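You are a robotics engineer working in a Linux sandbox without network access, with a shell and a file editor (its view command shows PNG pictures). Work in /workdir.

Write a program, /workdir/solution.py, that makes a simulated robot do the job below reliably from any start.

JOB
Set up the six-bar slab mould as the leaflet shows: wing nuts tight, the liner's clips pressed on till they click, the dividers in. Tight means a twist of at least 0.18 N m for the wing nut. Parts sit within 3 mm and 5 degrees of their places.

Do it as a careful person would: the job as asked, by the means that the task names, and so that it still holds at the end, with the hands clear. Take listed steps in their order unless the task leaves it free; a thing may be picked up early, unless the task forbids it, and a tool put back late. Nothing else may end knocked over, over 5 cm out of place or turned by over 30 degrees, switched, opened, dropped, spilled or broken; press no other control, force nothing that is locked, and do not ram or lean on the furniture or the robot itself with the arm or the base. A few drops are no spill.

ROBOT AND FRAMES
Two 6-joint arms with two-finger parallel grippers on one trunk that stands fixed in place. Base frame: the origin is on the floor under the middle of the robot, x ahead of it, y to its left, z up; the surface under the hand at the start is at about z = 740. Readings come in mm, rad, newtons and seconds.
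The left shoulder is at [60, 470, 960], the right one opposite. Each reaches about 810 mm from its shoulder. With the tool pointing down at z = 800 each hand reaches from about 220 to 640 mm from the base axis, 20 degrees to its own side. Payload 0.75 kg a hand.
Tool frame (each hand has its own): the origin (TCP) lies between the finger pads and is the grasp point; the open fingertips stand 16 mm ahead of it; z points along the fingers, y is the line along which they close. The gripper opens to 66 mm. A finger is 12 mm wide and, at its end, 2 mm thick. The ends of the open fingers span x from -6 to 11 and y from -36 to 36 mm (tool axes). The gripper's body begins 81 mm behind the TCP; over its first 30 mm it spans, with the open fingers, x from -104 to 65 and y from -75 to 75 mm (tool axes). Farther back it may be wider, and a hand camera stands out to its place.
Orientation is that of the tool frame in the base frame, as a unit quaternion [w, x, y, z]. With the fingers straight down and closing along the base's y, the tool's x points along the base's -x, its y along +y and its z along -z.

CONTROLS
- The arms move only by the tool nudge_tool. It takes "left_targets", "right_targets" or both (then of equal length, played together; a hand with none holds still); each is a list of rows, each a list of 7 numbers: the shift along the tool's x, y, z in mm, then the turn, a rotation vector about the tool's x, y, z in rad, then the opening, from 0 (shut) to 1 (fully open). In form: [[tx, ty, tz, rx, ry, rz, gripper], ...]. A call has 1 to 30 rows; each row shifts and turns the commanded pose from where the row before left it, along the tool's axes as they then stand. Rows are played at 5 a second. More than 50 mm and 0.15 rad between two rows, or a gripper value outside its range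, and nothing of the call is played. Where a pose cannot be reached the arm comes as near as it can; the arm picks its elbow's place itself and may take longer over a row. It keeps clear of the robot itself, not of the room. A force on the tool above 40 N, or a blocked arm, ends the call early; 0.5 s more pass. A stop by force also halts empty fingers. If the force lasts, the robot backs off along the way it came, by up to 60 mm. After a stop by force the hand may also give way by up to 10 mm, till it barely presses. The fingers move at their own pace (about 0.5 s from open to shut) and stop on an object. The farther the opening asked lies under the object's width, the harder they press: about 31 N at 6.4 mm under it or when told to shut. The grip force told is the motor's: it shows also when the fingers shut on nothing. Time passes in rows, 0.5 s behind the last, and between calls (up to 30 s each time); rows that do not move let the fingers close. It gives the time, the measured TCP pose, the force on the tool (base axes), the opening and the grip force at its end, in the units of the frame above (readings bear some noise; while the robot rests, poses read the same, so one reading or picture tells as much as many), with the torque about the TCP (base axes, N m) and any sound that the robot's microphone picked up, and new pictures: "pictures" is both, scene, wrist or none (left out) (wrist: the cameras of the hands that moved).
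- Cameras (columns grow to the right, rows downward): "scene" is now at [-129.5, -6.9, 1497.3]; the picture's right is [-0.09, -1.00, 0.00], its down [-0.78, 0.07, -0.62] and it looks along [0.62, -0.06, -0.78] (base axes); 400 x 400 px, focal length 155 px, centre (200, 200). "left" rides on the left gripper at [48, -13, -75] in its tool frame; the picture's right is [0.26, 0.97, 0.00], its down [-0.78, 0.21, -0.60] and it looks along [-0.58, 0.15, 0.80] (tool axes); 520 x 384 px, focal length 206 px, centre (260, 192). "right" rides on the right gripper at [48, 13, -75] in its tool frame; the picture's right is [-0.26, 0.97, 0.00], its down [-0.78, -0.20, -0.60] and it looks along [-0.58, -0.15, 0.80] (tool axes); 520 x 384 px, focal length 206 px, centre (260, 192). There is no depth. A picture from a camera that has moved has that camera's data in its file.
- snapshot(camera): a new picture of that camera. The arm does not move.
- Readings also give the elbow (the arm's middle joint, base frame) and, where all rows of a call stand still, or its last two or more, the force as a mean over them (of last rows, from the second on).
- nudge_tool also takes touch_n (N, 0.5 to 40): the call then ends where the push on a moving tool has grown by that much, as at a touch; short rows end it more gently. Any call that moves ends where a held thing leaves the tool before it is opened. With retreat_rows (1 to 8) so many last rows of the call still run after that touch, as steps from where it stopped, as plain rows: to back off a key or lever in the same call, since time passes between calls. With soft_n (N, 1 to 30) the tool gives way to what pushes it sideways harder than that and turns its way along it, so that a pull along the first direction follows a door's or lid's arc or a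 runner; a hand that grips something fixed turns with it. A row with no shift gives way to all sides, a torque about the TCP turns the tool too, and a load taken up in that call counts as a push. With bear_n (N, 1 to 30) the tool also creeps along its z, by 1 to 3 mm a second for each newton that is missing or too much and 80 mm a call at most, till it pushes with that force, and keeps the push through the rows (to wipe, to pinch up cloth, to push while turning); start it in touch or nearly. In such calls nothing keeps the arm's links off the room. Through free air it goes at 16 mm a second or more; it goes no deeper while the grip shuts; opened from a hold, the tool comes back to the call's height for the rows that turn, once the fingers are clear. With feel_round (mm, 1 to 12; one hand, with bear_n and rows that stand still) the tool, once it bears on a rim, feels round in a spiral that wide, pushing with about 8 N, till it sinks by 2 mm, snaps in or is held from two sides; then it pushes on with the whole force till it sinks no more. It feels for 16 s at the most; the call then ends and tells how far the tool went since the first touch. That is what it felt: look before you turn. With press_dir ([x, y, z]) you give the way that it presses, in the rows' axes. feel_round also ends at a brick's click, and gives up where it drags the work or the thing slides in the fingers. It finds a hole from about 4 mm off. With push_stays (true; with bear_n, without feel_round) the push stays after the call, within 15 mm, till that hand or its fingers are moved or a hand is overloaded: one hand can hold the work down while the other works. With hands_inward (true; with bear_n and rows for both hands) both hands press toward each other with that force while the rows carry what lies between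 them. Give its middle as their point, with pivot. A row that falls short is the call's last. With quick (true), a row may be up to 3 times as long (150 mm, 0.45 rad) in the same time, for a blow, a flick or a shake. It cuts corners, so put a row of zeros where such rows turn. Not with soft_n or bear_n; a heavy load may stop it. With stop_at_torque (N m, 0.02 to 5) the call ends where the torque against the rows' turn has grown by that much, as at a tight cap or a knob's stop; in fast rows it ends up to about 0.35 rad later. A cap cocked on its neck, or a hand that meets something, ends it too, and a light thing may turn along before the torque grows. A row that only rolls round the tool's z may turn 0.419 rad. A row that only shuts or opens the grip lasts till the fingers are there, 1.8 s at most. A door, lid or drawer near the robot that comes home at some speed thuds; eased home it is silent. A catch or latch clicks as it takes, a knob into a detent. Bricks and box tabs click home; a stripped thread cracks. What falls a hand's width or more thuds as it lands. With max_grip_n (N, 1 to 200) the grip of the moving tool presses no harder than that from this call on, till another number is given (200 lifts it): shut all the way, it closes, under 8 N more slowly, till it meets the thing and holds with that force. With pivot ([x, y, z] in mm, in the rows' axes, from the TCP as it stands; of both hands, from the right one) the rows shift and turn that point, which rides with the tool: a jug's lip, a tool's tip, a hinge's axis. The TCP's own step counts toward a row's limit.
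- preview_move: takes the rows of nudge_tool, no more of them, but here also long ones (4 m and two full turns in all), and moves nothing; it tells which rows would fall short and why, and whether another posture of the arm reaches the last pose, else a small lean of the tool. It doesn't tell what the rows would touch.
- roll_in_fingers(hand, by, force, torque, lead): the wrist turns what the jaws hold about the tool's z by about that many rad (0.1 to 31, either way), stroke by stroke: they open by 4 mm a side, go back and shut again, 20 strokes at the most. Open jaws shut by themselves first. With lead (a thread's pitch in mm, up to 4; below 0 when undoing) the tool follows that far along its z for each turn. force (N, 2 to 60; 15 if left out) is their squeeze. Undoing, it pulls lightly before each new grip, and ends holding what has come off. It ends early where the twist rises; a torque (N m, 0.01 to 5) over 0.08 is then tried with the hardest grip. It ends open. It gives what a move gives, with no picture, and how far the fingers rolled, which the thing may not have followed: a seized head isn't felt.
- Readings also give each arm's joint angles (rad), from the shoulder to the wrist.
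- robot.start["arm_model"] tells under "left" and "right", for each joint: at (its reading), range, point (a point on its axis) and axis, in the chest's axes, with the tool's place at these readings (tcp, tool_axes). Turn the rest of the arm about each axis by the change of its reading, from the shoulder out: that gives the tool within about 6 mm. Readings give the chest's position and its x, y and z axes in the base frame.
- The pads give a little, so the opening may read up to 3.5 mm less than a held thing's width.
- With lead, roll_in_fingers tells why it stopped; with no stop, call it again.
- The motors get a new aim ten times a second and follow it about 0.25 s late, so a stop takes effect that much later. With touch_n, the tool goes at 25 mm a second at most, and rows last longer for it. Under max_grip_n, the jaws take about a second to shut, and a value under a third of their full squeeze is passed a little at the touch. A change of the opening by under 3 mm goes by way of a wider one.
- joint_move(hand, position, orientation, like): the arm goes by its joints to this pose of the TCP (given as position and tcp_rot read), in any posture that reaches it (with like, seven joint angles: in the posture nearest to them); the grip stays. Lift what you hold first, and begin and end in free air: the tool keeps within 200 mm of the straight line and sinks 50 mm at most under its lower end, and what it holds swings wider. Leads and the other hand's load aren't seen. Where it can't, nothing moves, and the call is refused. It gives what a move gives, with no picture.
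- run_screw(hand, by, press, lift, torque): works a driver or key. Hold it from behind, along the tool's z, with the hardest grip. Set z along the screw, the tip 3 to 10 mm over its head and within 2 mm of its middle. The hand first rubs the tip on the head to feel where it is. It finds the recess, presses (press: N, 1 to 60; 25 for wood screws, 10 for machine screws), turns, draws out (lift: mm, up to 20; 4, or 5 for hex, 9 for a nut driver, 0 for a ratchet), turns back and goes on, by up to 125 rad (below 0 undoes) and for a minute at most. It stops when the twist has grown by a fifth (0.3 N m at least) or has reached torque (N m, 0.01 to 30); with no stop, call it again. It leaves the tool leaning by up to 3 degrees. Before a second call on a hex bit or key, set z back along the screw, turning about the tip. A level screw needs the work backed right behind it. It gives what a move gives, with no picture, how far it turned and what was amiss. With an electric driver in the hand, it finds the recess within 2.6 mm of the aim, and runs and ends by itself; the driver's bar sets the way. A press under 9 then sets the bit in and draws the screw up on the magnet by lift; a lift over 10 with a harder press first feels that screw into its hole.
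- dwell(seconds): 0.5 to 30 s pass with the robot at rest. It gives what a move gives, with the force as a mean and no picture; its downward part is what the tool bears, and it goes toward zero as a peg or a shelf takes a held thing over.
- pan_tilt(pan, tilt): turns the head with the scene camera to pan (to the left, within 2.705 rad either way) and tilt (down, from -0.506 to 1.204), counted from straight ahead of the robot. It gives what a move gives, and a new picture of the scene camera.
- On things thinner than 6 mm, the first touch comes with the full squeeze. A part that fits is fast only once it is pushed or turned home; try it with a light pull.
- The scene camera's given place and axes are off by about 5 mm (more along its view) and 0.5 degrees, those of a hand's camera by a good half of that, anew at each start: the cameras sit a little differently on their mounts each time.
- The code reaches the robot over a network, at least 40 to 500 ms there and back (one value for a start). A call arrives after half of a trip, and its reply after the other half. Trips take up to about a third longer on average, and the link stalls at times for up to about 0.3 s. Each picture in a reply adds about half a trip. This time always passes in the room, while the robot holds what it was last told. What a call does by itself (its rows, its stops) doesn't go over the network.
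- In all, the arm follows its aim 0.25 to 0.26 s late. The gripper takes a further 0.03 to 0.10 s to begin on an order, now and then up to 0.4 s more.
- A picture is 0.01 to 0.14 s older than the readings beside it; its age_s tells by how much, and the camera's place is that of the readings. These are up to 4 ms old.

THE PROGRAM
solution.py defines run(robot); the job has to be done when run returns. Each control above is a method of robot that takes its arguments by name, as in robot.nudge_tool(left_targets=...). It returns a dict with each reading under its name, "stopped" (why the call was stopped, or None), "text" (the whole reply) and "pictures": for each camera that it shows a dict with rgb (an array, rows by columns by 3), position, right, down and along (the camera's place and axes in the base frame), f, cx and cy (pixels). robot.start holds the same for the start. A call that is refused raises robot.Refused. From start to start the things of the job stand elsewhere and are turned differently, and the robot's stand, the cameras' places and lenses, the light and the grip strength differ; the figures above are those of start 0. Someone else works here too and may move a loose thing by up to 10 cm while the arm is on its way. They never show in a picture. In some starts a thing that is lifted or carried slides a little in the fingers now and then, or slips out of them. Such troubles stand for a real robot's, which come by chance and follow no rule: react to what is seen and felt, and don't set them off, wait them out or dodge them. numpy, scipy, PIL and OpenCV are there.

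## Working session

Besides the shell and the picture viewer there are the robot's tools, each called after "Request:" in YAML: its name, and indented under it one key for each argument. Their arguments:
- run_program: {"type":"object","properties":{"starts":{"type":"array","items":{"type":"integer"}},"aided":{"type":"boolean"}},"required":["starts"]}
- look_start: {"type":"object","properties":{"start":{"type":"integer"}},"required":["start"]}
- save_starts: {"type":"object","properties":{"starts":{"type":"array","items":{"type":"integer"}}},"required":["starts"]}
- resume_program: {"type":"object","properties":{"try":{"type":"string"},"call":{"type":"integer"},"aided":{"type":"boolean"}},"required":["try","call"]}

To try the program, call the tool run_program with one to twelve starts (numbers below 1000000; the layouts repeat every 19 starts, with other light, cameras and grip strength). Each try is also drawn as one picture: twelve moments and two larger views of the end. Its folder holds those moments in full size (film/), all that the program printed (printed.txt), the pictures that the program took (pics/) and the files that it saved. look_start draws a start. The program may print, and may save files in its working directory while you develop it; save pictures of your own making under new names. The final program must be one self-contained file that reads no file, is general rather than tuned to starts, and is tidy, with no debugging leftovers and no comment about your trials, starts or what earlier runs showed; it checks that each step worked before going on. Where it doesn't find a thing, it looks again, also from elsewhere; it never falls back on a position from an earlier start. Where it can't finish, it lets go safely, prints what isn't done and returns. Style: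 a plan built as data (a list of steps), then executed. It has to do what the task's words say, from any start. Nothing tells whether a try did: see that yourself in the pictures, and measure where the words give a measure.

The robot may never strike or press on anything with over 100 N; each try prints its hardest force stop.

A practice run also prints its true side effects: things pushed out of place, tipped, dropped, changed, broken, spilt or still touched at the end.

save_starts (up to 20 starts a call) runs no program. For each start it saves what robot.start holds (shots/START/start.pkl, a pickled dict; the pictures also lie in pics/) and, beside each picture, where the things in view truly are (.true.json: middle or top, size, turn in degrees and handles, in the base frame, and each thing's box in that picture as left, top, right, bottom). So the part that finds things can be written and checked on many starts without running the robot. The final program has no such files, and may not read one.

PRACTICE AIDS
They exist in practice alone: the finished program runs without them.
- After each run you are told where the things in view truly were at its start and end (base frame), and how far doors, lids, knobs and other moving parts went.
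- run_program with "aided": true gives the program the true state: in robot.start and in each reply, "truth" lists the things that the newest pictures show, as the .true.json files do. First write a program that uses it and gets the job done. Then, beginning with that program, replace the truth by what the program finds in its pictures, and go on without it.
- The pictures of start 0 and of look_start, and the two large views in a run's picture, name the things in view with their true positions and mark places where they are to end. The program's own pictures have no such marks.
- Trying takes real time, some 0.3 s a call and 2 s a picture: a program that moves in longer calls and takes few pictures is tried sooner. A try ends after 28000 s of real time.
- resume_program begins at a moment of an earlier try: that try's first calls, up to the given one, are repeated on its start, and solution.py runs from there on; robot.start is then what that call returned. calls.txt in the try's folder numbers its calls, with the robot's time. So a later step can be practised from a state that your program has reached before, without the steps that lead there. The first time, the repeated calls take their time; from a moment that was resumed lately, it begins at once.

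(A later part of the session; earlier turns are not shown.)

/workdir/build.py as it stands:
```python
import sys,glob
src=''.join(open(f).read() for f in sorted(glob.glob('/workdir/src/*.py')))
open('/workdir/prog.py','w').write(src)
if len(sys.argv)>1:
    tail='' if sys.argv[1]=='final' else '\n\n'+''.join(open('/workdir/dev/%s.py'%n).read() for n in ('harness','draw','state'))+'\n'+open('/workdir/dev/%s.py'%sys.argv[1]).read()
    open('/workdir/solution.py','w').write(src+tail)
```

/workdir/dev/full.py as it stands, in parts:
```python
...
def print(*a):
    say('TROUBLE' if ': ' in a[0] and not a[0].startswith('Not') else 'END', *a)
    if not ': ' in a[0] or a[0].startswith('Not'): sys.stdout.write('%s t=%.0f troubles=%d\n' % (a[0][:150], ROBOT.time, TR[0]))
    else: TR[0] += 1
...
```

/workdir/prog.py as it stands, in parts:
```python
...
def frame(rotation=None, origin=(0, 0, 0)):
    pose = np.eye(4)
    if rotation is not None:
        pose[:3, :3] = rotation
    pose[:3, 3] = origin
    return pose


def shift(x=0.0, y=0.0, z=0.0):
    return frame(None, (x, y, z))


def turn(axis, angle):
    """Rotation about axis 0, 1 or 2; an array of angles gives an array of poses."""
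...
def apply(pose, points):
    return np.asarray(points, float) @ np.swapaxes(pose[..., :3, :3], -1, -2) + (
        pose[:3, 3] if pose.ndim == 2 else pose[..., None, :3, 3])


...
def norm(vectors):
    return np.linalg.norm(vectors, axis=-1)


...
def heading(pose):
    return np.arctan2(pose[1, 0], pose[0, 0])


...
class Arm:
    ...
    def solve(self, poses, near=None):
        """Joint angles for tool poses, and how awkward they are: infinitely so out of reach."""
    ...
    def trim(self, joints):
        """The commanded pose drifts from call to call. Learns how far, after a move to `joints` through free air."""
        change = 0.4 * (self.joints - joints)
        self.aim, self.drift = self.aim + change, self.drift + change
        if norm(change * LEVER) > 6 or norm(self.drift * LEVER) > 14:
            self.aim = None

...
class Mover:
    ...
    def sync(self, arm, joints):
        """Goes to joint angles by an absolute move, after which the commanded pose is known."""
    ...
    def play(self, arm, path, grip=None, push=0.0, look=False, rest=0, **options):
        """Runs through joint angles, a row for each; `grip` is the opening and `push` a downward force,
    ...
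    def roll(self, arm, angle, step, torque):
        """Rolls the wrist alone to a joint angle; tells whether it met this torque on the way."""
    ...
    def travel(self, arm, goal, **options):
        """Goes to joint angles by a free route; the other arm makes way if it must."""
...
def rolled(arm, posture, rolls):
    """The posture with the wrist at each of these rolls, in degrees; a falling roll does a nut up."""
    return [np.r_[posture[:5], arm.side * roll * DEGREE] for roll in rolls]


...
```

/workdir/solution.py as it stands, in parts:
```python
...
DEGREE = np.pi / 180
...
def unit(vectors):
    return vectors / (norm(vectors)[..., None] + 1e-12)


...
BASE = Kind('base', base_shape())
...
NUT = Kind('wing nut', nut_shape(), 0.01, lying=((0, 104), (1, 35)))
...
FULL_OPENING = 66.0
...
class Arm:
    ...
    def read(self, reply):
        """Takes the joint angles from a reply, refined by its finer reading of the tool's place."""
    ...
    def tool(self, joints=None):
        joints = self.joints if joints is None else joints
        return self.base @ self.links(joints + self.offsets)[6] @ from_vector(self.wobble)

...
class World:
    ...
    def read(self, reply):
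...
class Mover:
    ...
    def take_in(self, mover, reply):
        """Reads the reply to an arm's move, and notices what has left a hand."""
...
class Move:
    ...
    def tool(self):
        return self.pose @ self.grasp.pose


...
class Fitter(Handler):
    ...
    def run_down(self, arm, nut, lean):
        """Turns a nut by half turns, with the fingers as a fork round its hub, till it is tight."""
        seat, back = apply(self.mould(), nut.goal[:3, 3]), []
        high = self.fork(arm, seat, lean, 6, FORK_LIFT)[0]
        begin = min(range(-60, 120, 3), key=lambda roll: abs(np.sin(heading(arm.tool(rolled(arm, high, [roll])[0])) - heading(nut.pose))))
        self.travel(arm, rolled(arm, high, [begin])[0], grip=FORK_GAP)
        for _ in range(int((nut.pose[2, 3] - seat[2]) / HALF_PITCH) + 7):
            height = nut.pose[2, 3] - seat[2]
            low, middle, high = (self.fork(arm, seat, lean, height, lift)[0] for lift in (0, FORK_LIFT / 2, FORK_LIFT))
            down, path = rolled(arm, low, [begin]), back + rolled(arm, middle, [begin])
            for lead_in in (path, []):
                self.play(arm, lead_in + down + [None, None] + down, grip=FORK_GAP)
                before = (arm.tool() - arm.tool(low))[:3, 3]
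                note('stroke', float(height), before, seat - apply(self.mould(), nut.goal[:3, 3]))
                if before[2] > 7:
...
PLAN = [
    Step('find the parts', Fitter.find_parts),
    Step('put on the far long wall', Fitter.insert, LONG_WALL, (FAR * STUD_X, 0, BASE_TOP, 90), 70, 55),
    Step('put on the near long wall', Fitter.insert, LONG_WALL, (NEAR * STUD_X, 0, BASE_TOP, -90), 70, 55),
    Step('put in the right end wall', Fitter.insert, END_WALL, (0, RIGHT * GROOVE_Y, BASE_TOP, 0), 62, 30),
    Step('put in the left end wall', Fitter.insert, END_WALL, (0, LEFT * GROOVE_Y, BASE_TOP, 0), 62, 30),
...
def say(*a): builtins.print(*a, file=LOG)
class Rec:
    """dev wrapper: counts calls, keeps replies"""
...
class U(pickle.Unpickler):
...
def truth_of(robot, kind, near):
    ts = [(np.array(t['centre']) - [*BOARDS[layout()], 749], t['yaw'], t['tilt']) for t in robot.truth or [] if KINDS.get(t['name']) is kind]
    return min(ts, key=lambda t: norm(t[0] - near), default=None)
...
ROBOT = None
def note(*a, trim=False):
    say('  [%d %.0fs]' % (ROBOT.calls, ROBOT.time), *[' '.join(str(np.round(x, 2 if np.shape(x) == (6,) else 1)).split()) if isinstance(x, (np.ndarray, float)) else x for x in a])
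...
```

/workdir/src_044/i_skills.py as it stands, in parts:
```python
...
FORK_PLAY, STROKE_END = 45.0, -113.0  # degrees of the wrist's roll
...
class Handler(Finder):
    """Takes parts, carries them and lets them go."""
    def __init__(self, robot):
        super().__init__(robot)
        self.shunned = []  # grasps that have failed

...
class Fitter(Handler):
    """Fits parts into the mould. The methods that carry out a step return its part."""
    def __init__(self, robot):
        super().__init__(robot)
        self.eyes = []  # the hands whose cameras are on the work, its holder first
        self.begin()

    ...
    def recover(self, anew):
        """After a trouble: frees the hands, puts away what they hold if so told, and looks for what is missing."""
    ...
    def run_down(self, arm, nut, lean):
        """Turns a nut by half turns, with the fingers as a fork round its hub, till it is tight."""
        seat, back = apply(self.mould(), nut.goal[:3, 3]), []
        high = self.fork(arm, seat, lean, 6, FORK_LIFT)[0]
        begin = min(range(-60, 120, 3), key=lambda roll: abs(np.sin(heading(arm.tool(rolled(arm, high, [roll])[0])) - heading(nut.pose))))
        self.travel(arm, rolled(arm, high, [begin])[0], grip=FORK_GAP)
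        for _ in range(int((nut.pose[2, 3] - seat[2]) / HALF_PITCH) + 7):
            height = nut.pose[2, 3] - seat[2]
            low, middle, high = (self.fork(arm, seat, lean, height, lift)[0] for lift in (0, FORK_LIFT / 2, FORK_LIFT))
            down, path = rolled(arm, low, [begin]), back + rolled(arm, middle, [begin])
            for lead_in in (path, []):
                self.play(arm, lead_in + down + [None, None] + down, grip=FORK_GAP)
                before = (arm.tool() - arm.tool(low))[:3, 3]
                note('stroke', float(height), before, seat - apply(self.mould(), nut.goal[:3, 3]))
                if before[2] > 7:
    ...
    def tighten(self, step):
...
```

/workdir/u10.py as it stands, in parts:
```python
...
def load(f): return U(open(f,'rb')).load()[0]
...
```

```bash
cd /workdir && cat > dev/x4.py <<'E'
def resume(robot, f):
    global ROBOT
    world, calls, name, _ = U(open('/workdir/runs/' + f, 'rb')).load(); ROBOT = robot = Rec(robot, calls)
    fitter = Fitter.__new__(Fitter); Handler.__init__(fitter, robot); fitter.world = world; fitter.eyes = []
    fitter.base = fitter.guide = next(p for p in world.parts if p.kind is BASE); world.read(robot.start)
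    return robot, fitter, next(s for s in PLAN if s.name == name)
def run(robot):
    robot, f, step = resume(robot, '044_start38/state_303.pkl')
    def stroke(self, arm, posture, step):
        a0 = arm.side * arm.aim[5] / DEGREE; T0 = arm.tool(posture); away = unit((T0[:3, 3] - arm.base[:3, 3]) * (1, 1, 0)); A = np.array([away, np.cross(Z, away), Z])
        for a in np.linspace(a0, STROKE_END, 10)[1:]:
            ch = arm.side * a * DEGREE - arm.aim[5]
            r = self.robot.nudge_tool(**{arm.name + '_targets': [[0, 0, 0, 0, 0, -arm.side * ch / 2, arm.grip / FULL_OPENING]] * 2}, pictures='wrist')
            arm.aim = np.r_[arm.aim[:5], arm.side * a * DEGREE]; self.take_in(arm, r); t = truth_of(ROBOT, NUT, T0[:3, 3])
            note('  step', round(a), A @ (arm.tool() - T0)[:3, 3], A @ r[arm.name + '_force'], arm.twist * 100, arm.opening, t and t[0], t and t[1], ((arm.joints - posture)[:5] * 1e3).round())
        return False
    Fitter.stroke = stroke; n = [0]
    for k in range(3):
        if robot.calls > 303 + 75: break
        try: f.tighten(step)
        except Trouble as t: say('TROUBLE', t); f.recover(False)
E
sed -i 's/for _ in range(int((nut.pose\[2, 3\] - seat\[2\]) \/ HALF_PITCH) + 7):/for _ in range(int((nut.pose[2, 3] - seat[2]) \/ HALF_PITCH) + 7):/' src/i_skills.py; python3 build.py x4; sed -i 's/range(int((nut.pose\[2, 3\] - seat\[2\]) \/ HALF_PITCH) + 7)/range(4)/' solution.py; cat o1.txt
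```

```text
(no output)
```

Request:
resume_program:
  try: "044_start38"
  call: 303
  aided: true

```text
start 38: the program crashed; ended at 775 s after 0 calls; force stops 0; side effects: none; picture: runs/047_start38/film.png
truly, at the start (base frame, mm): long wall middle [482.0, 115.0, 780.0], turned 0.0 degrees; end wall middle [552.0, 230.0, 780.0], turned 0.0 degrees; long wall middle [603.0, 361.0, 771.0], turned 172.0 degrees; end wall middle [552.0, 290.0, 780.0], turned 0.0 degrees; small liner middle [584.0, -451.0, 780.0], turned -159.0 degrees; long divider middle [447.0, -380.0, 780.0], turned -90.0 degrees; short divider middle [402.0, -380.0, 780.0], turned -90.0 degrees; short divider middle [357.0, -380.0, 780.0], turned -90.0 degrees; wing nut middle [295.0, 356.0, 749.0], turned 29.0 degrees; wing nut middle [292.0, 166.0, 749.0], turned -96.0 degrees; liner clip middle [335.0, 257.0, 763.0], turned -168.0 degrees; liner clip middle [312.0, 72.0, 759.0], turned 20.0 degrees; liner clip middle [339.0, -275.0, 759.0], turned 85.0 degrees; liner clip middle [346.0, -212.0, 763.0], turned 142.0 degrees; slab mould board middle [482.0, -80.0, 755.0], turned -90.0 degrees; mould base middle [522.0, -80.0, 791.0], turned -90.0 degrees
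truly, at the end (base frame, mm): long wall middle [596.0, -80.0, 794.0], turned 90.0 degrees; end wall middle [522.0, 21.0, 794.0], turned 0.0 degrees; long wall middle [447.0, -80.0, 794.0], turned -90.0 degrees; end wall middle [521.0, -181.0, 794.0], turned -180.0 degrees; small liner middle [584.0, -451.0, 780.0], turned -159.0 degrees; long divider middle [447.0, -380.0, 780.0], turned -90.0 degrees; short divider middle [402.0, -380.0, 780.0], turned -90.0 degrees; short divider middle [357.0, -380.0, 780.0], turned -90.0 degrees; wing nut middle [595.0, 49.0, 840.0], turned 115.0 degrees; wing nut middle [447.0, -207.0, 835.0], turned 21.0 degrees; wing nut middle [447.0, 49.0, 835.0], turned 104.0 degrees; liner clip middle [335.0, 257.0, 763.0], turned -168.0 degrees; liner clip middle [312.0, 72.0, 759.0], turned 19.0 degrees; liner clip middle [339.0, -275.0, 759.0], turned 85.0 degrees; liner clip middle [346.0, -212.0, 763.0], turned 142.0 degrees; slab mould board middle [482.0, -80.0, 755.0], turned -90.0 degrees
Traceback (most recent call last):
  File "solution.py", line 2576, in run
    robot, f, step = resume(robot, '044_start38/state_303.pkl')
                     ~~~~~~^^^^^^^^^^^^^^^^^^^^^^^^^^^^^^^^^^^^
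  File "solution.py", line 2572, in resume
    fitter = Fitter.__new__(Fitter); Handler.__init__(fitter, robot); fitter.world = world; fitter.eyes = []
                                     ~~~~~~~~~~~~~~~~^^^^^^^^^^^^^^^
  File "solution.py", line 1833, in __init__
    super().__init__(robot)
    ~~~~~~~~~~~~~~~~^^^^^^^
  File "solution.py", line 942, in __init__
    self.pictures = [robot.start['pictures']['scene']]  # those taken before the board is known
                     ~~~~~~~~~~~~~~~~~~~~~~~^^^^^^^^^
KeyError: 'scene'
```

```bash
cd /workdir; sed -i "s/    fitter = Fitter.__new__(Fitter);/    robot.start.setdefault('pictures', {}).setdefault('scene', None); fitter = Fitter.__new__(Fitter);/" dev/x4.py; python3 build.py x4; sed -i 's/range(int((nut.pose\[2, 3\] - seat\[2\]) \/ HALF_PITCH) + 7)/range(4)/' solution.py; cat o1.txt; ls runs | tail -4
```

```text
== 0
== 3
 long wal   3s 2 0.67 d2 y-180 r86/95
== 7
== 9
 liner cl   3s 4 0.65 d3 y+89 r16/21
044_start43
044_start45
044_start49
047_start38
```

Request:
resume_program:
  try: "044_start38"
  call: 303
  aided: true

```text
start 38: the program crashed; ended at 807 s after 18 calls; force stops 0; side effects: none; picture: runs/048_start38/film.png
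truly, at the start (base frame, mm): long wall middle [482.0, 115.0, 780.0], turned 0.0 degrees; end wall middle [552.0, 230.0, 780.0], turned 0.0 degrees; long wall middle [603.0, 361.0, 771.0], turned 172.0 degrees; end wall middle [552.0, 290.0, 780.0], turned 0.0 degrees; small liner middle [584.0, -451.0, 780.0], turned -159.0 degrees; long divider middle [447.0, -380.0, 780.0], turned -90.0 degrees; short divider middle [402.0, -380.0, 780.0], turned -90.0 degrees; short divider middle [357.0, -380.0, 780.0], turned -90.0 degrees; wing nut middle [295.0, 356.0, 749.0], turned 29.0 degrees; wing nut middle [292.0, 166.0, 749.0], turned -96.0 degrees; liner clip middle [335.0, 257.0, 763.0], turned -168.0 degrees; liner clip middle [312.0, 72.0, 759.0], turned 20.0 degrees; liner clip middle [339.0, -275.0, 759.0], turned 85.0 degrees; liner clip middle [346.0, -212.0, 763.0], turned 142.0 degrees; slab mould board middle [482.0, -80.0, 755.0], turned -90.0 degrees; mould base middle [522.0, -80.0, 791.0], turned -90.0 degrees
truly, at the end (base frame, mm): long wall middle [596.0, -80.0, 794.0], turned 90.0 degrees; end wall middle [522.0, 21.0, 794.0], turned 0.0 degrees; long wall middle [448.0, -80.0, 794.0], turned -90.0 degrees; end wall middle [521.0, -181.0, 794.0], turned -180.0 degrees; small liner middle [584.0, -451.0, 780.0], turned -159.0 degrees; long divider middle [447.0, -380.0, 780.0], turned -90.0 degrees; short divider middle [402.0, -380.0, 780.0], turned -90.0 degrees; short divider middle [357.0, -380.0, 780.0], turned -90.0 degrees; wing nut middle [596.0, 48.0, 840.0], turned 31.0 degrees; wing nut middle [447.0, -207.0, 835.0], turned 20.0 degrees; liner clip middle [335.0, 257.0, 763.0], turned -168.0 degrees; liner clip middle [312.0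, 72.0, 759.0], turned 19.0 degrees; liner clip middle [339.0, -275.0, 759.0], turned 85.0 degrees; liner clip middle [346.0, -212.0, 763.0], turned 142.0 degrees; slab mould board middle [482.0, -80.0, 755.0], turned -90.0 degrees; mould base middle [522.0, -79.0, 791.0], turned -90.0 degrees
Traceback (most recent call last):
  File "solution.py", line 2588, in run
    try: f.tighten(step)
         ~~~~~~~~~^^^^^^
  File "solution.py", line 2393, in tighten
    self.run_down(arm, nut, lean)
    ~~~~~~~~~~~~~^^^^^^^^^^^^^^^^
  File "solution.py", line 2370, in run_down
    tight = self.stroke(arm, low, 0.41 if height > 1.2 else 0.2)
  File "solution.py", line 2580, in stroke
    ch = arm.side * a * DEGREE - arm.aim[5]
                                 ~~~~~~~^^^
TypeError: 'NoneType' object is not subscriptable
```

```bash
cd /workdir; d=$(ls -d runs/*_start38 | tail -1); echo $d; grep -v '^   !! [0-9]* nudge_tool *$' $d/log.txt | cut -c1-170 | head -110
```

```text
runs/048_start38
  [303 774s] fork left 28.0
  [304 777s] nut 92.7 135 [0. 0.5 6.5] 113.9 (array([113., 129.,  91.]), 115.0, 0)
  [306 781s] stroke 6.0 [ 0.3 -0.6 3.2] [0. 0. 0.]
  [307 783s] stroke 6.0 [-0.6 -0. 3.8] [0. 0. 0.]
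  [308 784s]   step -39 [ 0.1 -1. 3.9] [-2.3 -0.4 -0.7] 0.2 16.8 [113. 129. 91.] 115.0 [ 2. -4. -5. -2. 7.]
  [309 786s]   step -48 [ 0.9 -1.9 3.5] [ 1.5 -0.7 0.3] -7.8 16.8 [113. 129. 91.] 115.0 [ 2. -3. -3. 2. 0.]
  [310 787s]   step -58 [-0. -2.9 -0.4] [ 9.2 0.3 -0.5] -8.6 16.8 [113. 129. 91.] 115.0 [ 4. -4. 10. 0. -10.]
  [311 789s]   step -67 [-1. -2.5 1. ] [-2.1 -0.5 -0.9] -2.3 16.8 [113. 129. 91.] 115.0 [ 4. -4. 3. -2. 4.]
  [312 790s]   step -76 [-1.3 -2.2 0.8] [-4. -0.7 0.1] -12.6 17.2 [113. 129. 91.] 111.0 [ 4. -4. 3. -2. 6.]
  [313 792s]   step -85 [-1.6 -1.7 0.8] [-4.7 -0. 2.1] -7.7 17.2 [114. 129. 91.] 99.0 [ 3. -4. 3. -2. 7.]
  [314 793s]   step -95 [-1.8 -1.4 0.8] [ 3.9 -0.5 1.9] -12.3 17.2 [114. 129. 91.] 88.0 [ 2. -4. 3. -2. 8.]
  [315 795s]   step -104 [-1.7 -1.2 0.6] [ 3.1 -0. 2. ] -10.6 17.5 [114. 128. 91.] 76.0 [ 2. -4. 4. -2. 7.]
  [316 796s]   step -113 [-1.5 -1.1 -0.1] [-1.2 -0.1 4. ] -4.1 17.5 [114. 128. 91.] 64.0 [ 2. -5. 8. -2. 1.]
  [317 801s] stroke 5.5 [-0.9 0.5 0.5] [-0.3 0. 0. ]
  [318 802s]   step 87 [-0.8 -2.1 1.4] [-2.1 -0.5 0.5] -10.4 17.5 [114. 128. 91.] 69.0 [ 2. -5. 6. 3. 1.]
  [319 804s]   step 62 [0.2 2. 2.2] [-2.7 0.3 1.2] -10.6 17.8 [114. 128. 91.] 54.0 [-3. -5. 4. -0. -3.]
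  [320 805s]   step 37 [1.8 2.6 5. ] [-1.2 0.6 3.9] -13.6 17.5 [114. 128. 91.] 37.0 [-3. -7. 2. -2. -8.]
   !! 321 nudge_tool stopped in row 2 (left hand): the held thing left the tool; the commanded pose is now the measured one
  [321 807s]   step 12 [2.2 2.9 5.7] [4.8 0.3 1.3] 7.4 16.8 [114. 128. 91.] 31.0 [-4. -8. 1. -2. -9.]
```

```bash
cd /workdir && python3 - <<'E'
import cv2,glob,numpy as np
P=sorted(glob.glob('runs/048_start38/pics/*left.png')); print(len(P),P[0],P[-1])
ims=[]
for p in P[-12:]:
    im=cv2.imread(p)[::-1,::-1]; 
    im=(255*(im/255.)**0.6).astype(np.uint8)
    ims.append(cv2.resize(im[140:260,205:325],None,fx=3.2,fy=3.2,interpolation=cv2.INTER_CUBIC))
cv2.imwrite('v/m.png',np.vstack([np.hstack(ims[i:i+4]) for i in (0,4,8)]))
E
```

```text
14 runs/048_start38/pics/354_left.png runs/048_start38/pics/371_left.png
```

View /workdir/v/m.png

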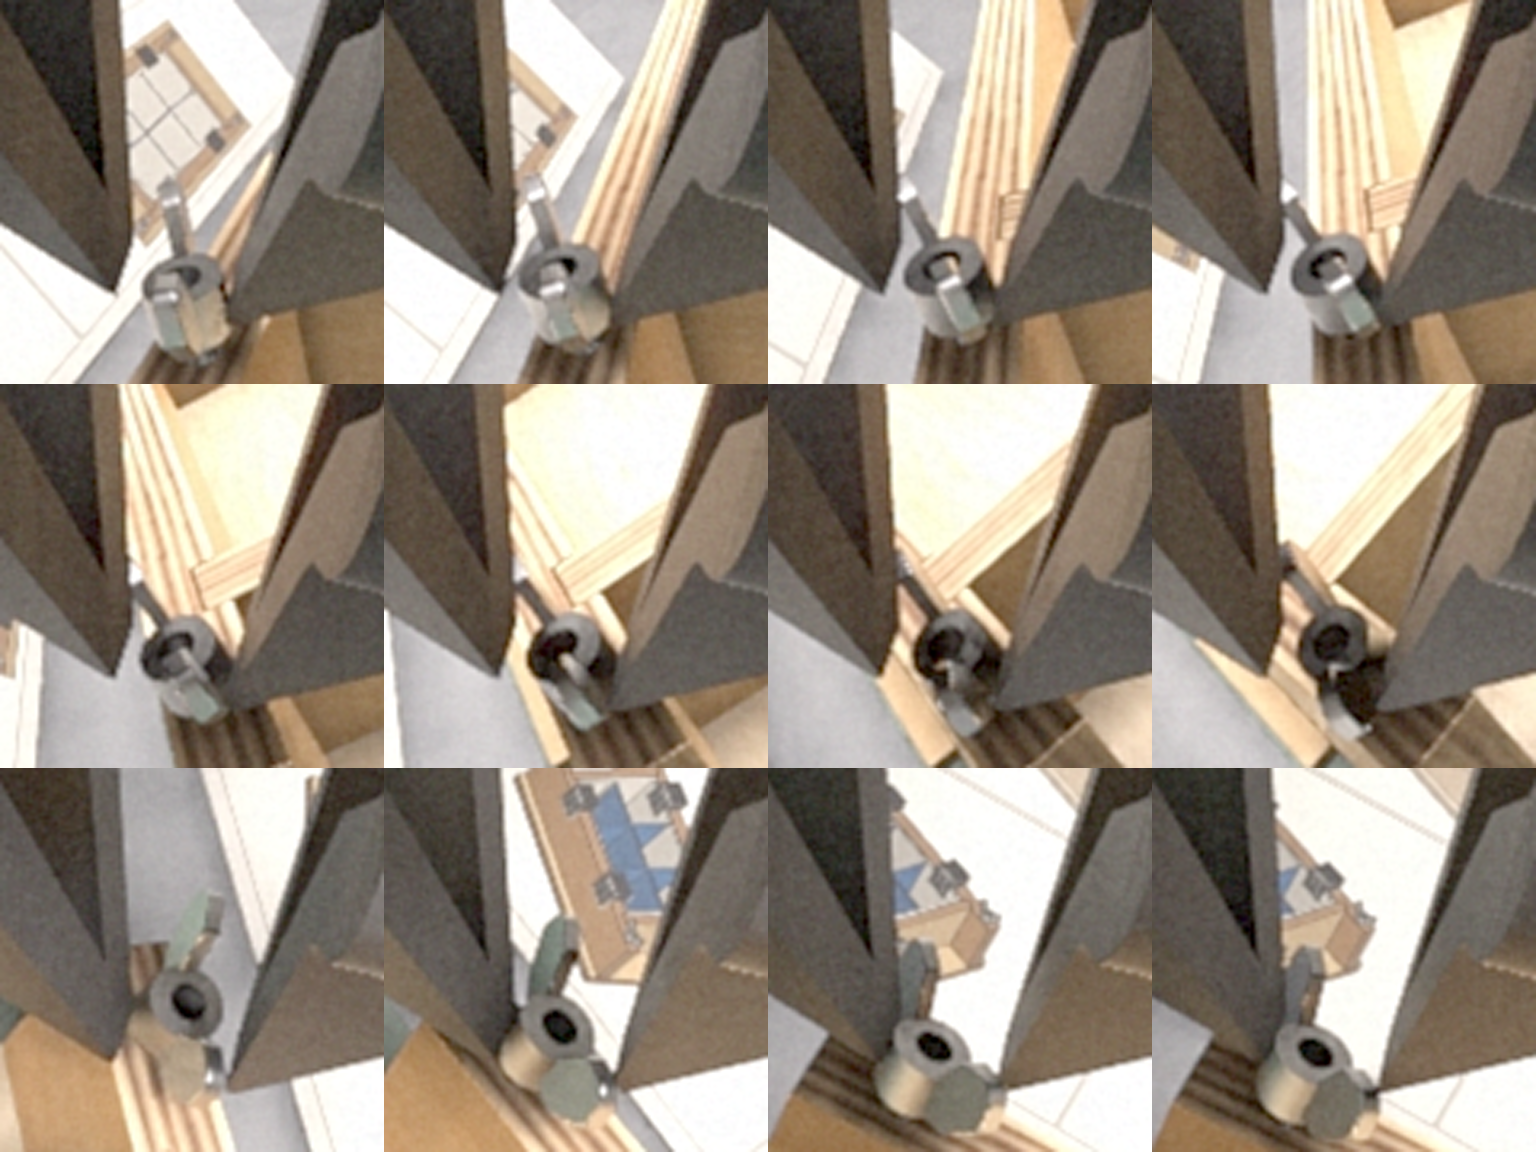

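```bash
cd /workdir && cat > dev/x5.py <<'E'
exec(open('/workdir/dev/x4.py').read().split('def run')[0])
VARS = [(17, 11, 3.5), (21, 11, 3.5), (21, 16, 3.5), (21, 6, 3.5), (20, 11, 0.5), (24.5, 12, 3.5)]
def run(robot):
    robot, f, step = resume(robot, '044_start38/state_303.pkl')
    seat = apply(f.base.pose, step.place[:3]); arm = f.world.arms[0]; lean = 28 * DEGREE
    def fork(height, cross, floor, back=0.0):
        away = seat - arm.base[:3, 3]; tips, wings = max(height + 1.5 + floor, floor + 12.7 * np.sin(lean)), height + cross
        return arm.solve(frame(None, seat + wings * Z) @ turn(2, np.arctan2(away[1], away[0])) @ turn(1, np.pi - lean) @ shift(z=(wings - tips) / np.cos(lean) - 16 - back))[0]
    f.travel(arm, np.r_[fork(6, 11, 3.5, 31)[:5], 0], grip=FULL_OPENING, look=True); d = 1; prev = None
    away = unit((seat - arm.base[:3, 3]) * (1, 1, 0)); A = np.array([away, np.cross(Z, away), Z])
    for n in range(84):
        try:
            c, yaw, _ = truth_of(ROBOT, NUT, seat); height = c[2] - 85.5
            if prev: say('RES', *prev[:-1], 'turned', round((prev[2] * (prev[-1] - yaw) + 60) % 360 - 60))
            prev = None; d = 1 if c[2] >= 90 else -1 if c[2] <= 87 else d
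            gap, cross, floor = VARS[n % len(VARS)]
            low, mid, high = (fork(height, cross, floor, b) for b in (0, 10, 21))
            begin = min(d * np.arange(-15, 165, 3), key=lambda r: abs(np.sin(heading(arm.tool(rolled(arm, high, [r])[0])) - yaw * DEGREE)))
            end = d * max(d * begin - 230, -160); down = rolled(arm, low, [begin])
            lead = rolled(arm, high, np.linspace(arm.side * arm.joints[5] / DEGREE, begin, 9)) + rolled(arm, mid, [begin])
            for lead_in in (lead, []):
                f.play(arm, lead_in + down + [None, None] + down, grip=gap if lead_in == [] else max(gap, 20) + 1.5 * (gap < 20) * 0)
                before = (arm.tool() - arm.tool(low))[:3, 3]; arm.trim(down[0])
                if norm(before) < 3: break
            arm.grip = gap; cuts = 0
            for _ in range(3):
                if arm.aim is None: f.sync(arm, np.r_[low[:5], arm.joints[5]])
                f.roll(arm, arm.side * end * DEGREE, 0.41, 0.5)
                if abs(arm.side * arm.joints[5] / DEGREE - end) < 15: break
                cuts += 1
            after = (arm.tool() - arm.tool(low))[:3, 3]; prev = (n % len(VARS), height, d, int(begin), int(end), cuts, (A @ before).round(1), (A @ after).round(1), round(arm.opening - gap, 1), yaw)
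            free = arm.side * arm.joints[5] / DEGREE + d * 45
            f.play(arm, rolled(arm, low, (free - d * 22, free)) + rolled(arm, mid, [free]) + rolled(arm, high, [free]), grip=max(gap, 20), look=True)
        except Trouble as t:
            say('TROUBLE', t); prev = None
            with suppress(Trouble): f.play(arm, [np.r_[fork(6, 11, 3.5, 25)[:5], arm.joints[5]]], grip=30, look=True)
E
python3 build.py x5
```

```text
(no output)
```

Request:
resume_program:
  try: "044_start38"
  call: 303
  aided: true

```text
start 38: the program ran to its end; ended at 1598 s after 287 calls; force stops 0; side effects: none; picture: runs/049_start38/film.png
truly, at the start (base frame, mm): long wall middle [482.0, 115.0, 780.0], turned 0.0 degrees; end wall middle [552.0, 230.0, 780.0], turned 0.0 degrees; long wall middle [603.0, 361.0, 771.0], turned 172.0 degrees; end wall middle [552.0, 290.0, 780.0], turned 0.0 degrees; small liner middle [584.0, -451.0, 780.0], turned -159.0 degrees; long divider middle [447.0, -380.0, 780.0], turned -90.0 degrees; short divider middle [402.0, -380.0, 780.0], turned -90.0 degrees; short divider middle [357.0, -380.0, 780.0], turned -90.0 degrees; wing nut middle [295.0, 356.0, 749.0], turned 29.0 degrees; wing nut middle [292.0, 166.0, 749.0], turned -96.0 degrees; liner clip middle [335.0, 257.0, 763.0], turned -168.0 degrees; liner clip middle [312.0, 72.0, 759.0], turned 20.0 degrees; liner clip middle [339.0, -275.0, 759.0], turned 85.0 degrees; liner clip middle [346.0, -212.0, 763.0], turned 142.0 degrees; slab mould board middle [482.0, -80.0, 755.0], turned -90.0 degrees; mould base middle [522.0, -80.0, 791.0], turned -90.0 degrees
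truly, at the end (base frame, mm): long wall middle [606.0, -86.0, 794.0], turned 88.0 degrees; end wall middle [534.0, 16.0, 794.0], turned -1.0 degrees; long wall middle [458.0, -83.0, 794.0], turned -91.0 degrees; end wall middle [529.0, -186.0, 794.0], turned 179.0 degrees; small liner middle [586.0, -456.0, 780.0], turned -160.0 degrees; long divider middle [450.0, -383.0, 780.0], turned -91.0 degrees; short divider middle [405.0, -382.0, 780.0], turned -91.0 degrees; short divider middle [360.0, -381.0, 780.0], turned -91.0 degrees; wing nut middle [609.0, 43.0, 839.0], turned 175.0 degrees; wing nut middle [455.0, -210.0, 835.0], turned 20.0 degrees; liner clip middle [350.0, 256.0, 763.0], turned -168.0 degrees; liner clip middle [316.0, 73.0, 754.0], turned 16.0 degrees; liner clip middle [342.0, -276.0, 759.0], turned 84.0 degrees; liner clip middle [353.0, -213.0, 763.0], turned 141.0 degrees; slab mould board middle [491.0, -83.0, 755.0], turned -91.0 degrees; mould base middle [532.0, -84.0, 791.0], turned -91.0 degrees
```

```bash
cd /workdir; d=$(ls -d runs/*_start38 | tail -1); echo $d; grep 'TROUBLE' $d/log.txt | cut -c1-120 | head; grep RES $d/log.txt | sed 's/  */ /g' | sort -s -k2,2 | cut -c5-120
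```

```text
runs/049_start38
0 5.5 1 153 -77 0 [-0.2 -0. 0.8] [-1. -1. -0.9] 0.2 turned 184
0 3.5 1 78 -152 0 [ 0.1 -0.9 0.7] [-0. 5.9 2.1] 0.8 turned 182
0 2.5 -1 -75 155 0 [-0. 0.9 -0.9] [ 1.5 -3.8 2.9] -0.2 turned 188
0 3.5 1 -12 -160 0 [0.4 1.1 1.4] [0.9 6. 2.4] 0.5 turned 103
0 2.5 -1 -12 160 0 [ 1. -0.3 0. ] [ 0.4 -7. 0.2] 0.8 turned 45
0 2.5 -1 -147 83 0 [ 0.6 -1. 0.3] [0.2 2.7 3.1] -0.2 turned 6
0 3.5 -1 -141 89 0 [ 0.4 1.7 -1.1] [0.3 4.9 4.7] -0.2 turned -1
0 4.5 1 84 -146 0 [-0.3 0.2 2.4] [-0.2 0.1 2.4] 0.2 turned 196
0 1.5 -1 -66 160 0 [-0.2 -0.4 -1.6] [ 0.9 -6.7 1.4] 0.5 turned 147
0 3.5 -1 -108 122 0 [ 0.9 0.8 -1.7] [ 0.1 16. 5.8] 0.5 turned 134
0 2.5 1 156 -74 0 [ 1.1 -1.9 1.4] [0.5 0.9 2.4] 0.2 turned 17
0 2.5 -1 -150 80 0 [ 0.6 -0.8 5.1] [ 0.3 -0.1 6.6] 0.2 turned 35
0 3.5 -1 -120 110 0 [-0.5 -0.7 -2.9] [2.3 3.1 6. ] 0.2 turned 13
0 4.5 1 147 -83 0 [ 2.1 -3.6 4. ] [-0.7 -2.7 1. ] 0.2 turned 34
1 5.5 1 147 -83 0 [0.3 0.7 1.3] [ 1.2 -7.1 7.8] 0.1 turned 156
1 3.5 1 75 -155 0 [-0.5 -1. -2.7] [1.5 4.5 1.5] -0.2 turned 184
1 3.5 -1 -66 160 0 [-1.4 -0.9 -1.6] [ 2.7 -4.3 4. ] 0.4 turned 169
1 3.5 1 63 -160 0 [-0.4 -0.4 1. ] [0.4 8.1 2.8] -0.5 turned 143
1 2.5 -1 -150 80 0 [-0.1 0.4 -0.6] [ 1.2 -2.5 2.7] -0.2 turned 2
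1 2.5 -1 -141 89 0 [-0.5 -0.9 -0.2] [ 1. -0.7 3.9] 0.1 turned 3
1 3.5 -1 -144 86 0 [ 1. -1.1 1.6] [1.7 1. 5.7] -0.2 turned 13
1 3.5 1 66 -160 0 [0.3 0.2 2.3] [1.1 2.4 3.8] -0.5 turned 187
1 2.5 -1 -102 128 0 [-1.2 -0.7 -3.7] [-0.6 15.9 4.6] -0.2 turned 133
1 4.5 1 24 -160 0 [ 0.4 -0.3 -2.7] [2.5 8.5 2.5] 0.8 turned 127
1 2.5 1 141 -89 0 [-0.7 0.5 -1. ] [1.1 1.1 4.3] -0.5 turned 5
1 2.5 -1 -114 116 0 [ 0. -2.2 -0.1] [ 1.1 -0.1 5.3] -0.9 turned 9
1 3.5 -1 -105 125 0 [-1.7 0.5 -2.6] [2.3 2. 6.3] -0.5 turned 15
1 4.5 1 114 -116 0 [-0.7 0.5 1.1] [-2.4 8.7 0.3] -1.2 turned 39
2 5.5 1 -9 -160 0 [ 0. -1.1 2.5] [-1.9 0.2 2.7] 0.4 turned 113
2 2.5 1 72 -158 0 [-0.2 0.1 0. ] [-2. -1.4 0. ] -0.5 turned 194
2 3.5 -1 -78 152 0 [-0.2 -0. 1.2] [-1.1 3. 0.6] -0.2 turned 199
2 2.5 1 105 -125 0 [ 0.2 -0.3 0.3] [-1.4 -3.5 0.6] -0.2 turned 188
2 2.5 -1 -147 83 0 [0.7 1.1 0.4] [0.9 0.9 5.3] -0.2 turned 14
2 2.5 -1 -138 92 0 [-0.8 -1.7 1.4] [2.4 2.6 7.3] -0.2 turned 50
2 3.5 -1 -129 101 0 [ 0.5 0.1 -2.1] [ 1.3 13. 7.9] 0.1 turned 144
2 3.5 1 57 -160 0 [0.5 1.9 0. ] [1.6 5.3 2.6] -0.5 turned 177
2 2.5 -1 -150 80 0 [0.1 0.3 0.4] [ 1.5 10.1 5.9] -0.2 turned 151
2 3.5 1 81 -149 0 [-0.5 -1.5 2. ] [0.5 6.6 1.8] 0.4 turned 171
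2 2.5 1 135 -95 0 [0.9 0.1 0.9] [ 0.4 -17. 7.4] -0.2 turned 116
2 2.5 -1 -105 125 0 [-0.1 0.7 1.2] [-3.5 17.3 3.4] 0.4 turned 123
2 3.5 -1 -90 140 0 [ 0.6 -0.4 1.9] [0.1 1.8 4.4] -0.9 turned 197
2 4.5 1 69 -160 0 [2.3 2.3 7.9] [ 1.7 15.6 2.1] -0.9 turned 49
3 4.5 1 54 -160 0 [-1. 1.6 1.5] [ 0.4 12.7 3.3] -0.2 turned 61
3 2.5 1 57 -160 0 [-0.9 -0.8 0.4] [0.6 7.2 1.8] -0.9 turned 90
3 4.5 1 123 -107 0 [ 0.1 -0. -2.7] [1.8 3.5 5.9] -0.5 turned 7
3 2.5 1 96 -134 0 [ 0.3 -1.3 -2.4] [-1.8 1.8 -0.2] -0.9 turned 106
3 2.5 -1 -135 95 0 [-0.9 1.2 1.4] [ 0.9 -2.8 6.3] -0.2 turned 3
3 2.5 -1 -81 149 0 [ 0.2 -1.3 0.2] [ 0.2 -10.8 0.5] -0.5 turned 50
3 3.5 -1 15 160 0 [-0.8 -0.7 0.4] [ 0.6 -4.9 2.6] -0.2 turned 4
3 2.5 1 60 -160 0 [-0.7 -0.2 -1.4] [ 0.9 13.1 1.4] -1.5 turned 50
3 3.5 -1 3 160 0 [ 0.4 -0.4 2.3] [ 0.6 -8.1 -0.2] -0.9 turned 2
3 3.5 1 90 -140 0 [ 0.2 -0.1 -1.4] [-0.6 12.6 0.4] -0.9 turned 71
3 2.5 1 15 -160 0 [ 0.7 -1. 0.8] [ 0.4 9.7 -0.1] -1.2 turned 29
3 2.5 -1 -162 68 0 [ 0.4 -1.7 0.8] [-0. -2.7 0.3] -0.9 turned 0
3 3.5 -1 -69 160 0 [ 0.6 -1.7 0.4] [ 0.9 5.4 10.4] 0.1 turned 173
3 4.5 1 21 -160 0 [-1. -1. -4.6] [-1.6 17.3 -5.3] -1.2 turned -13
4 4.5 1 -6 -160 0 [0.2 0.6 0.5] [1.2 2.9 3.8] 0.5 turned 116
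4 1.5 -1 -27 160 0 [ 1.3 -1.3 0.8] [ 3.7 -5.8 5.1] 0.8 turned 127
4 4.5 1 114 -116 0 [ 0.2 -0.4 -0.4] [ -3.9 -15.5 -3.2] 0.1 turned 192
4 2.5 1 -12 -160 0 [-1.2 -0.2 -2.1] [2.1 9.8 3.5] 4.4 turned 73
4 2.5 -1 -132 98 0 [ 0.5 -0.2 0.8] [3.7 4.7 9.7] 0.5 turned 7
4 2.5 -1 -30 160 0 [1. 0.1 1.4] [ 4.5 -9.6 5.2] 0.5 turned 45
4 3.5 -1 -159 71 0 [0.1 0.1 0.2] [ 6.8 5. 15.8] 0.1 turned 98
4 2.5 1 12 -160 0 [1.2 0.7 2.4] [3.8 8.3 5.1] 1.1 turned 107
4 3.5 -1 3 160 0 [ 1.1 -0.3 2.6] [ 3.5 -3.9 5.3] 1.4 turned 88
4 3.5 1 18 -160 0 [ 0.2 -0.7 1.7] [2.4 7.4 5.2] 1.4 turned 119
4 2.5 1 -12 -160 0 [ 0.1 -0.4 1. ] [2.4 7.4 4.2] 0.8 turned 89
4 2.5 -1 -162 68 0 [-1. -1.7 1. ] [1.9 0.1 9.9] -0.5 turned 48
4 4.5 1 102 -128 0 [ 0.2 -1.2 -0.2] [-2.5 -4.3 -6.7] 0.5 turned -39
4 4.5 1 33 -160 0 [ 0.2 -0.8 -3.4] [ 1.3 21. 0.4] 0.1 turned 7
5 4.5 1 57 -160 0 [-0.4 -0.6 1.5] [1.4 4.4 3.7] 0.9 turned 160
5 2.5 -1 -81 149 0 [-0.8 -0.6 0.3] [-0.5 1.7 2.1] -0.1 turned 186
5 3.5 1 102 -128 0 [-0.6 -1.6 0.3] [ 1.3 10. 2.3] 0.6 turned 111
5 1.5 -1 -84 146 0 [ 0.3 1.1 -0. ] [ 1.2 -12.3 2.1] -0.4 turned 73
5 2.5 -1 -123 107 0 [-0.2 0.6 0.4] [0.5 0.4 1.4] 0.3 turned 158
5 3.5 -1 9 160 0 [ 0.6 0.4 -1.8] [ 2.6 -8.2 2.5] 0.3 turned 31
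5 3.5 -1 -57 160 0 [ 1. -1.1 1.6] [ 2.5 -4. 5.7] 1.2 turned 143
5 2.5 1 87 -143 0 [ 0.1 -0.7 -0.6] [ 1.3 9.5 -1.1] -0.1 turned 154
5 3.5 -1 -87 143 0 [-0.5 0.1 1.4] [-5.6 17.6 -0.2] 0.9 turned 161
5 2.5 1 78 -152 0 [ 1. -0. 0.5] [ 0.9 13.9 0.4] -0.1 turned 106
5 1.5 -1 -102 128 0 [-0.4 -0.3 2.6] [-0.9 14.7 4.6] -0.1 turned 134
5 2.5 -1 -114 116 0 [-0.3 -0.8 2.9] [0.4 7.4 5. ] 0.3 turned 175
5 4.5 1 144 -86 0 [1.2 1. 2.4] [0. 4. 3.4] -0.1 turned -6
```

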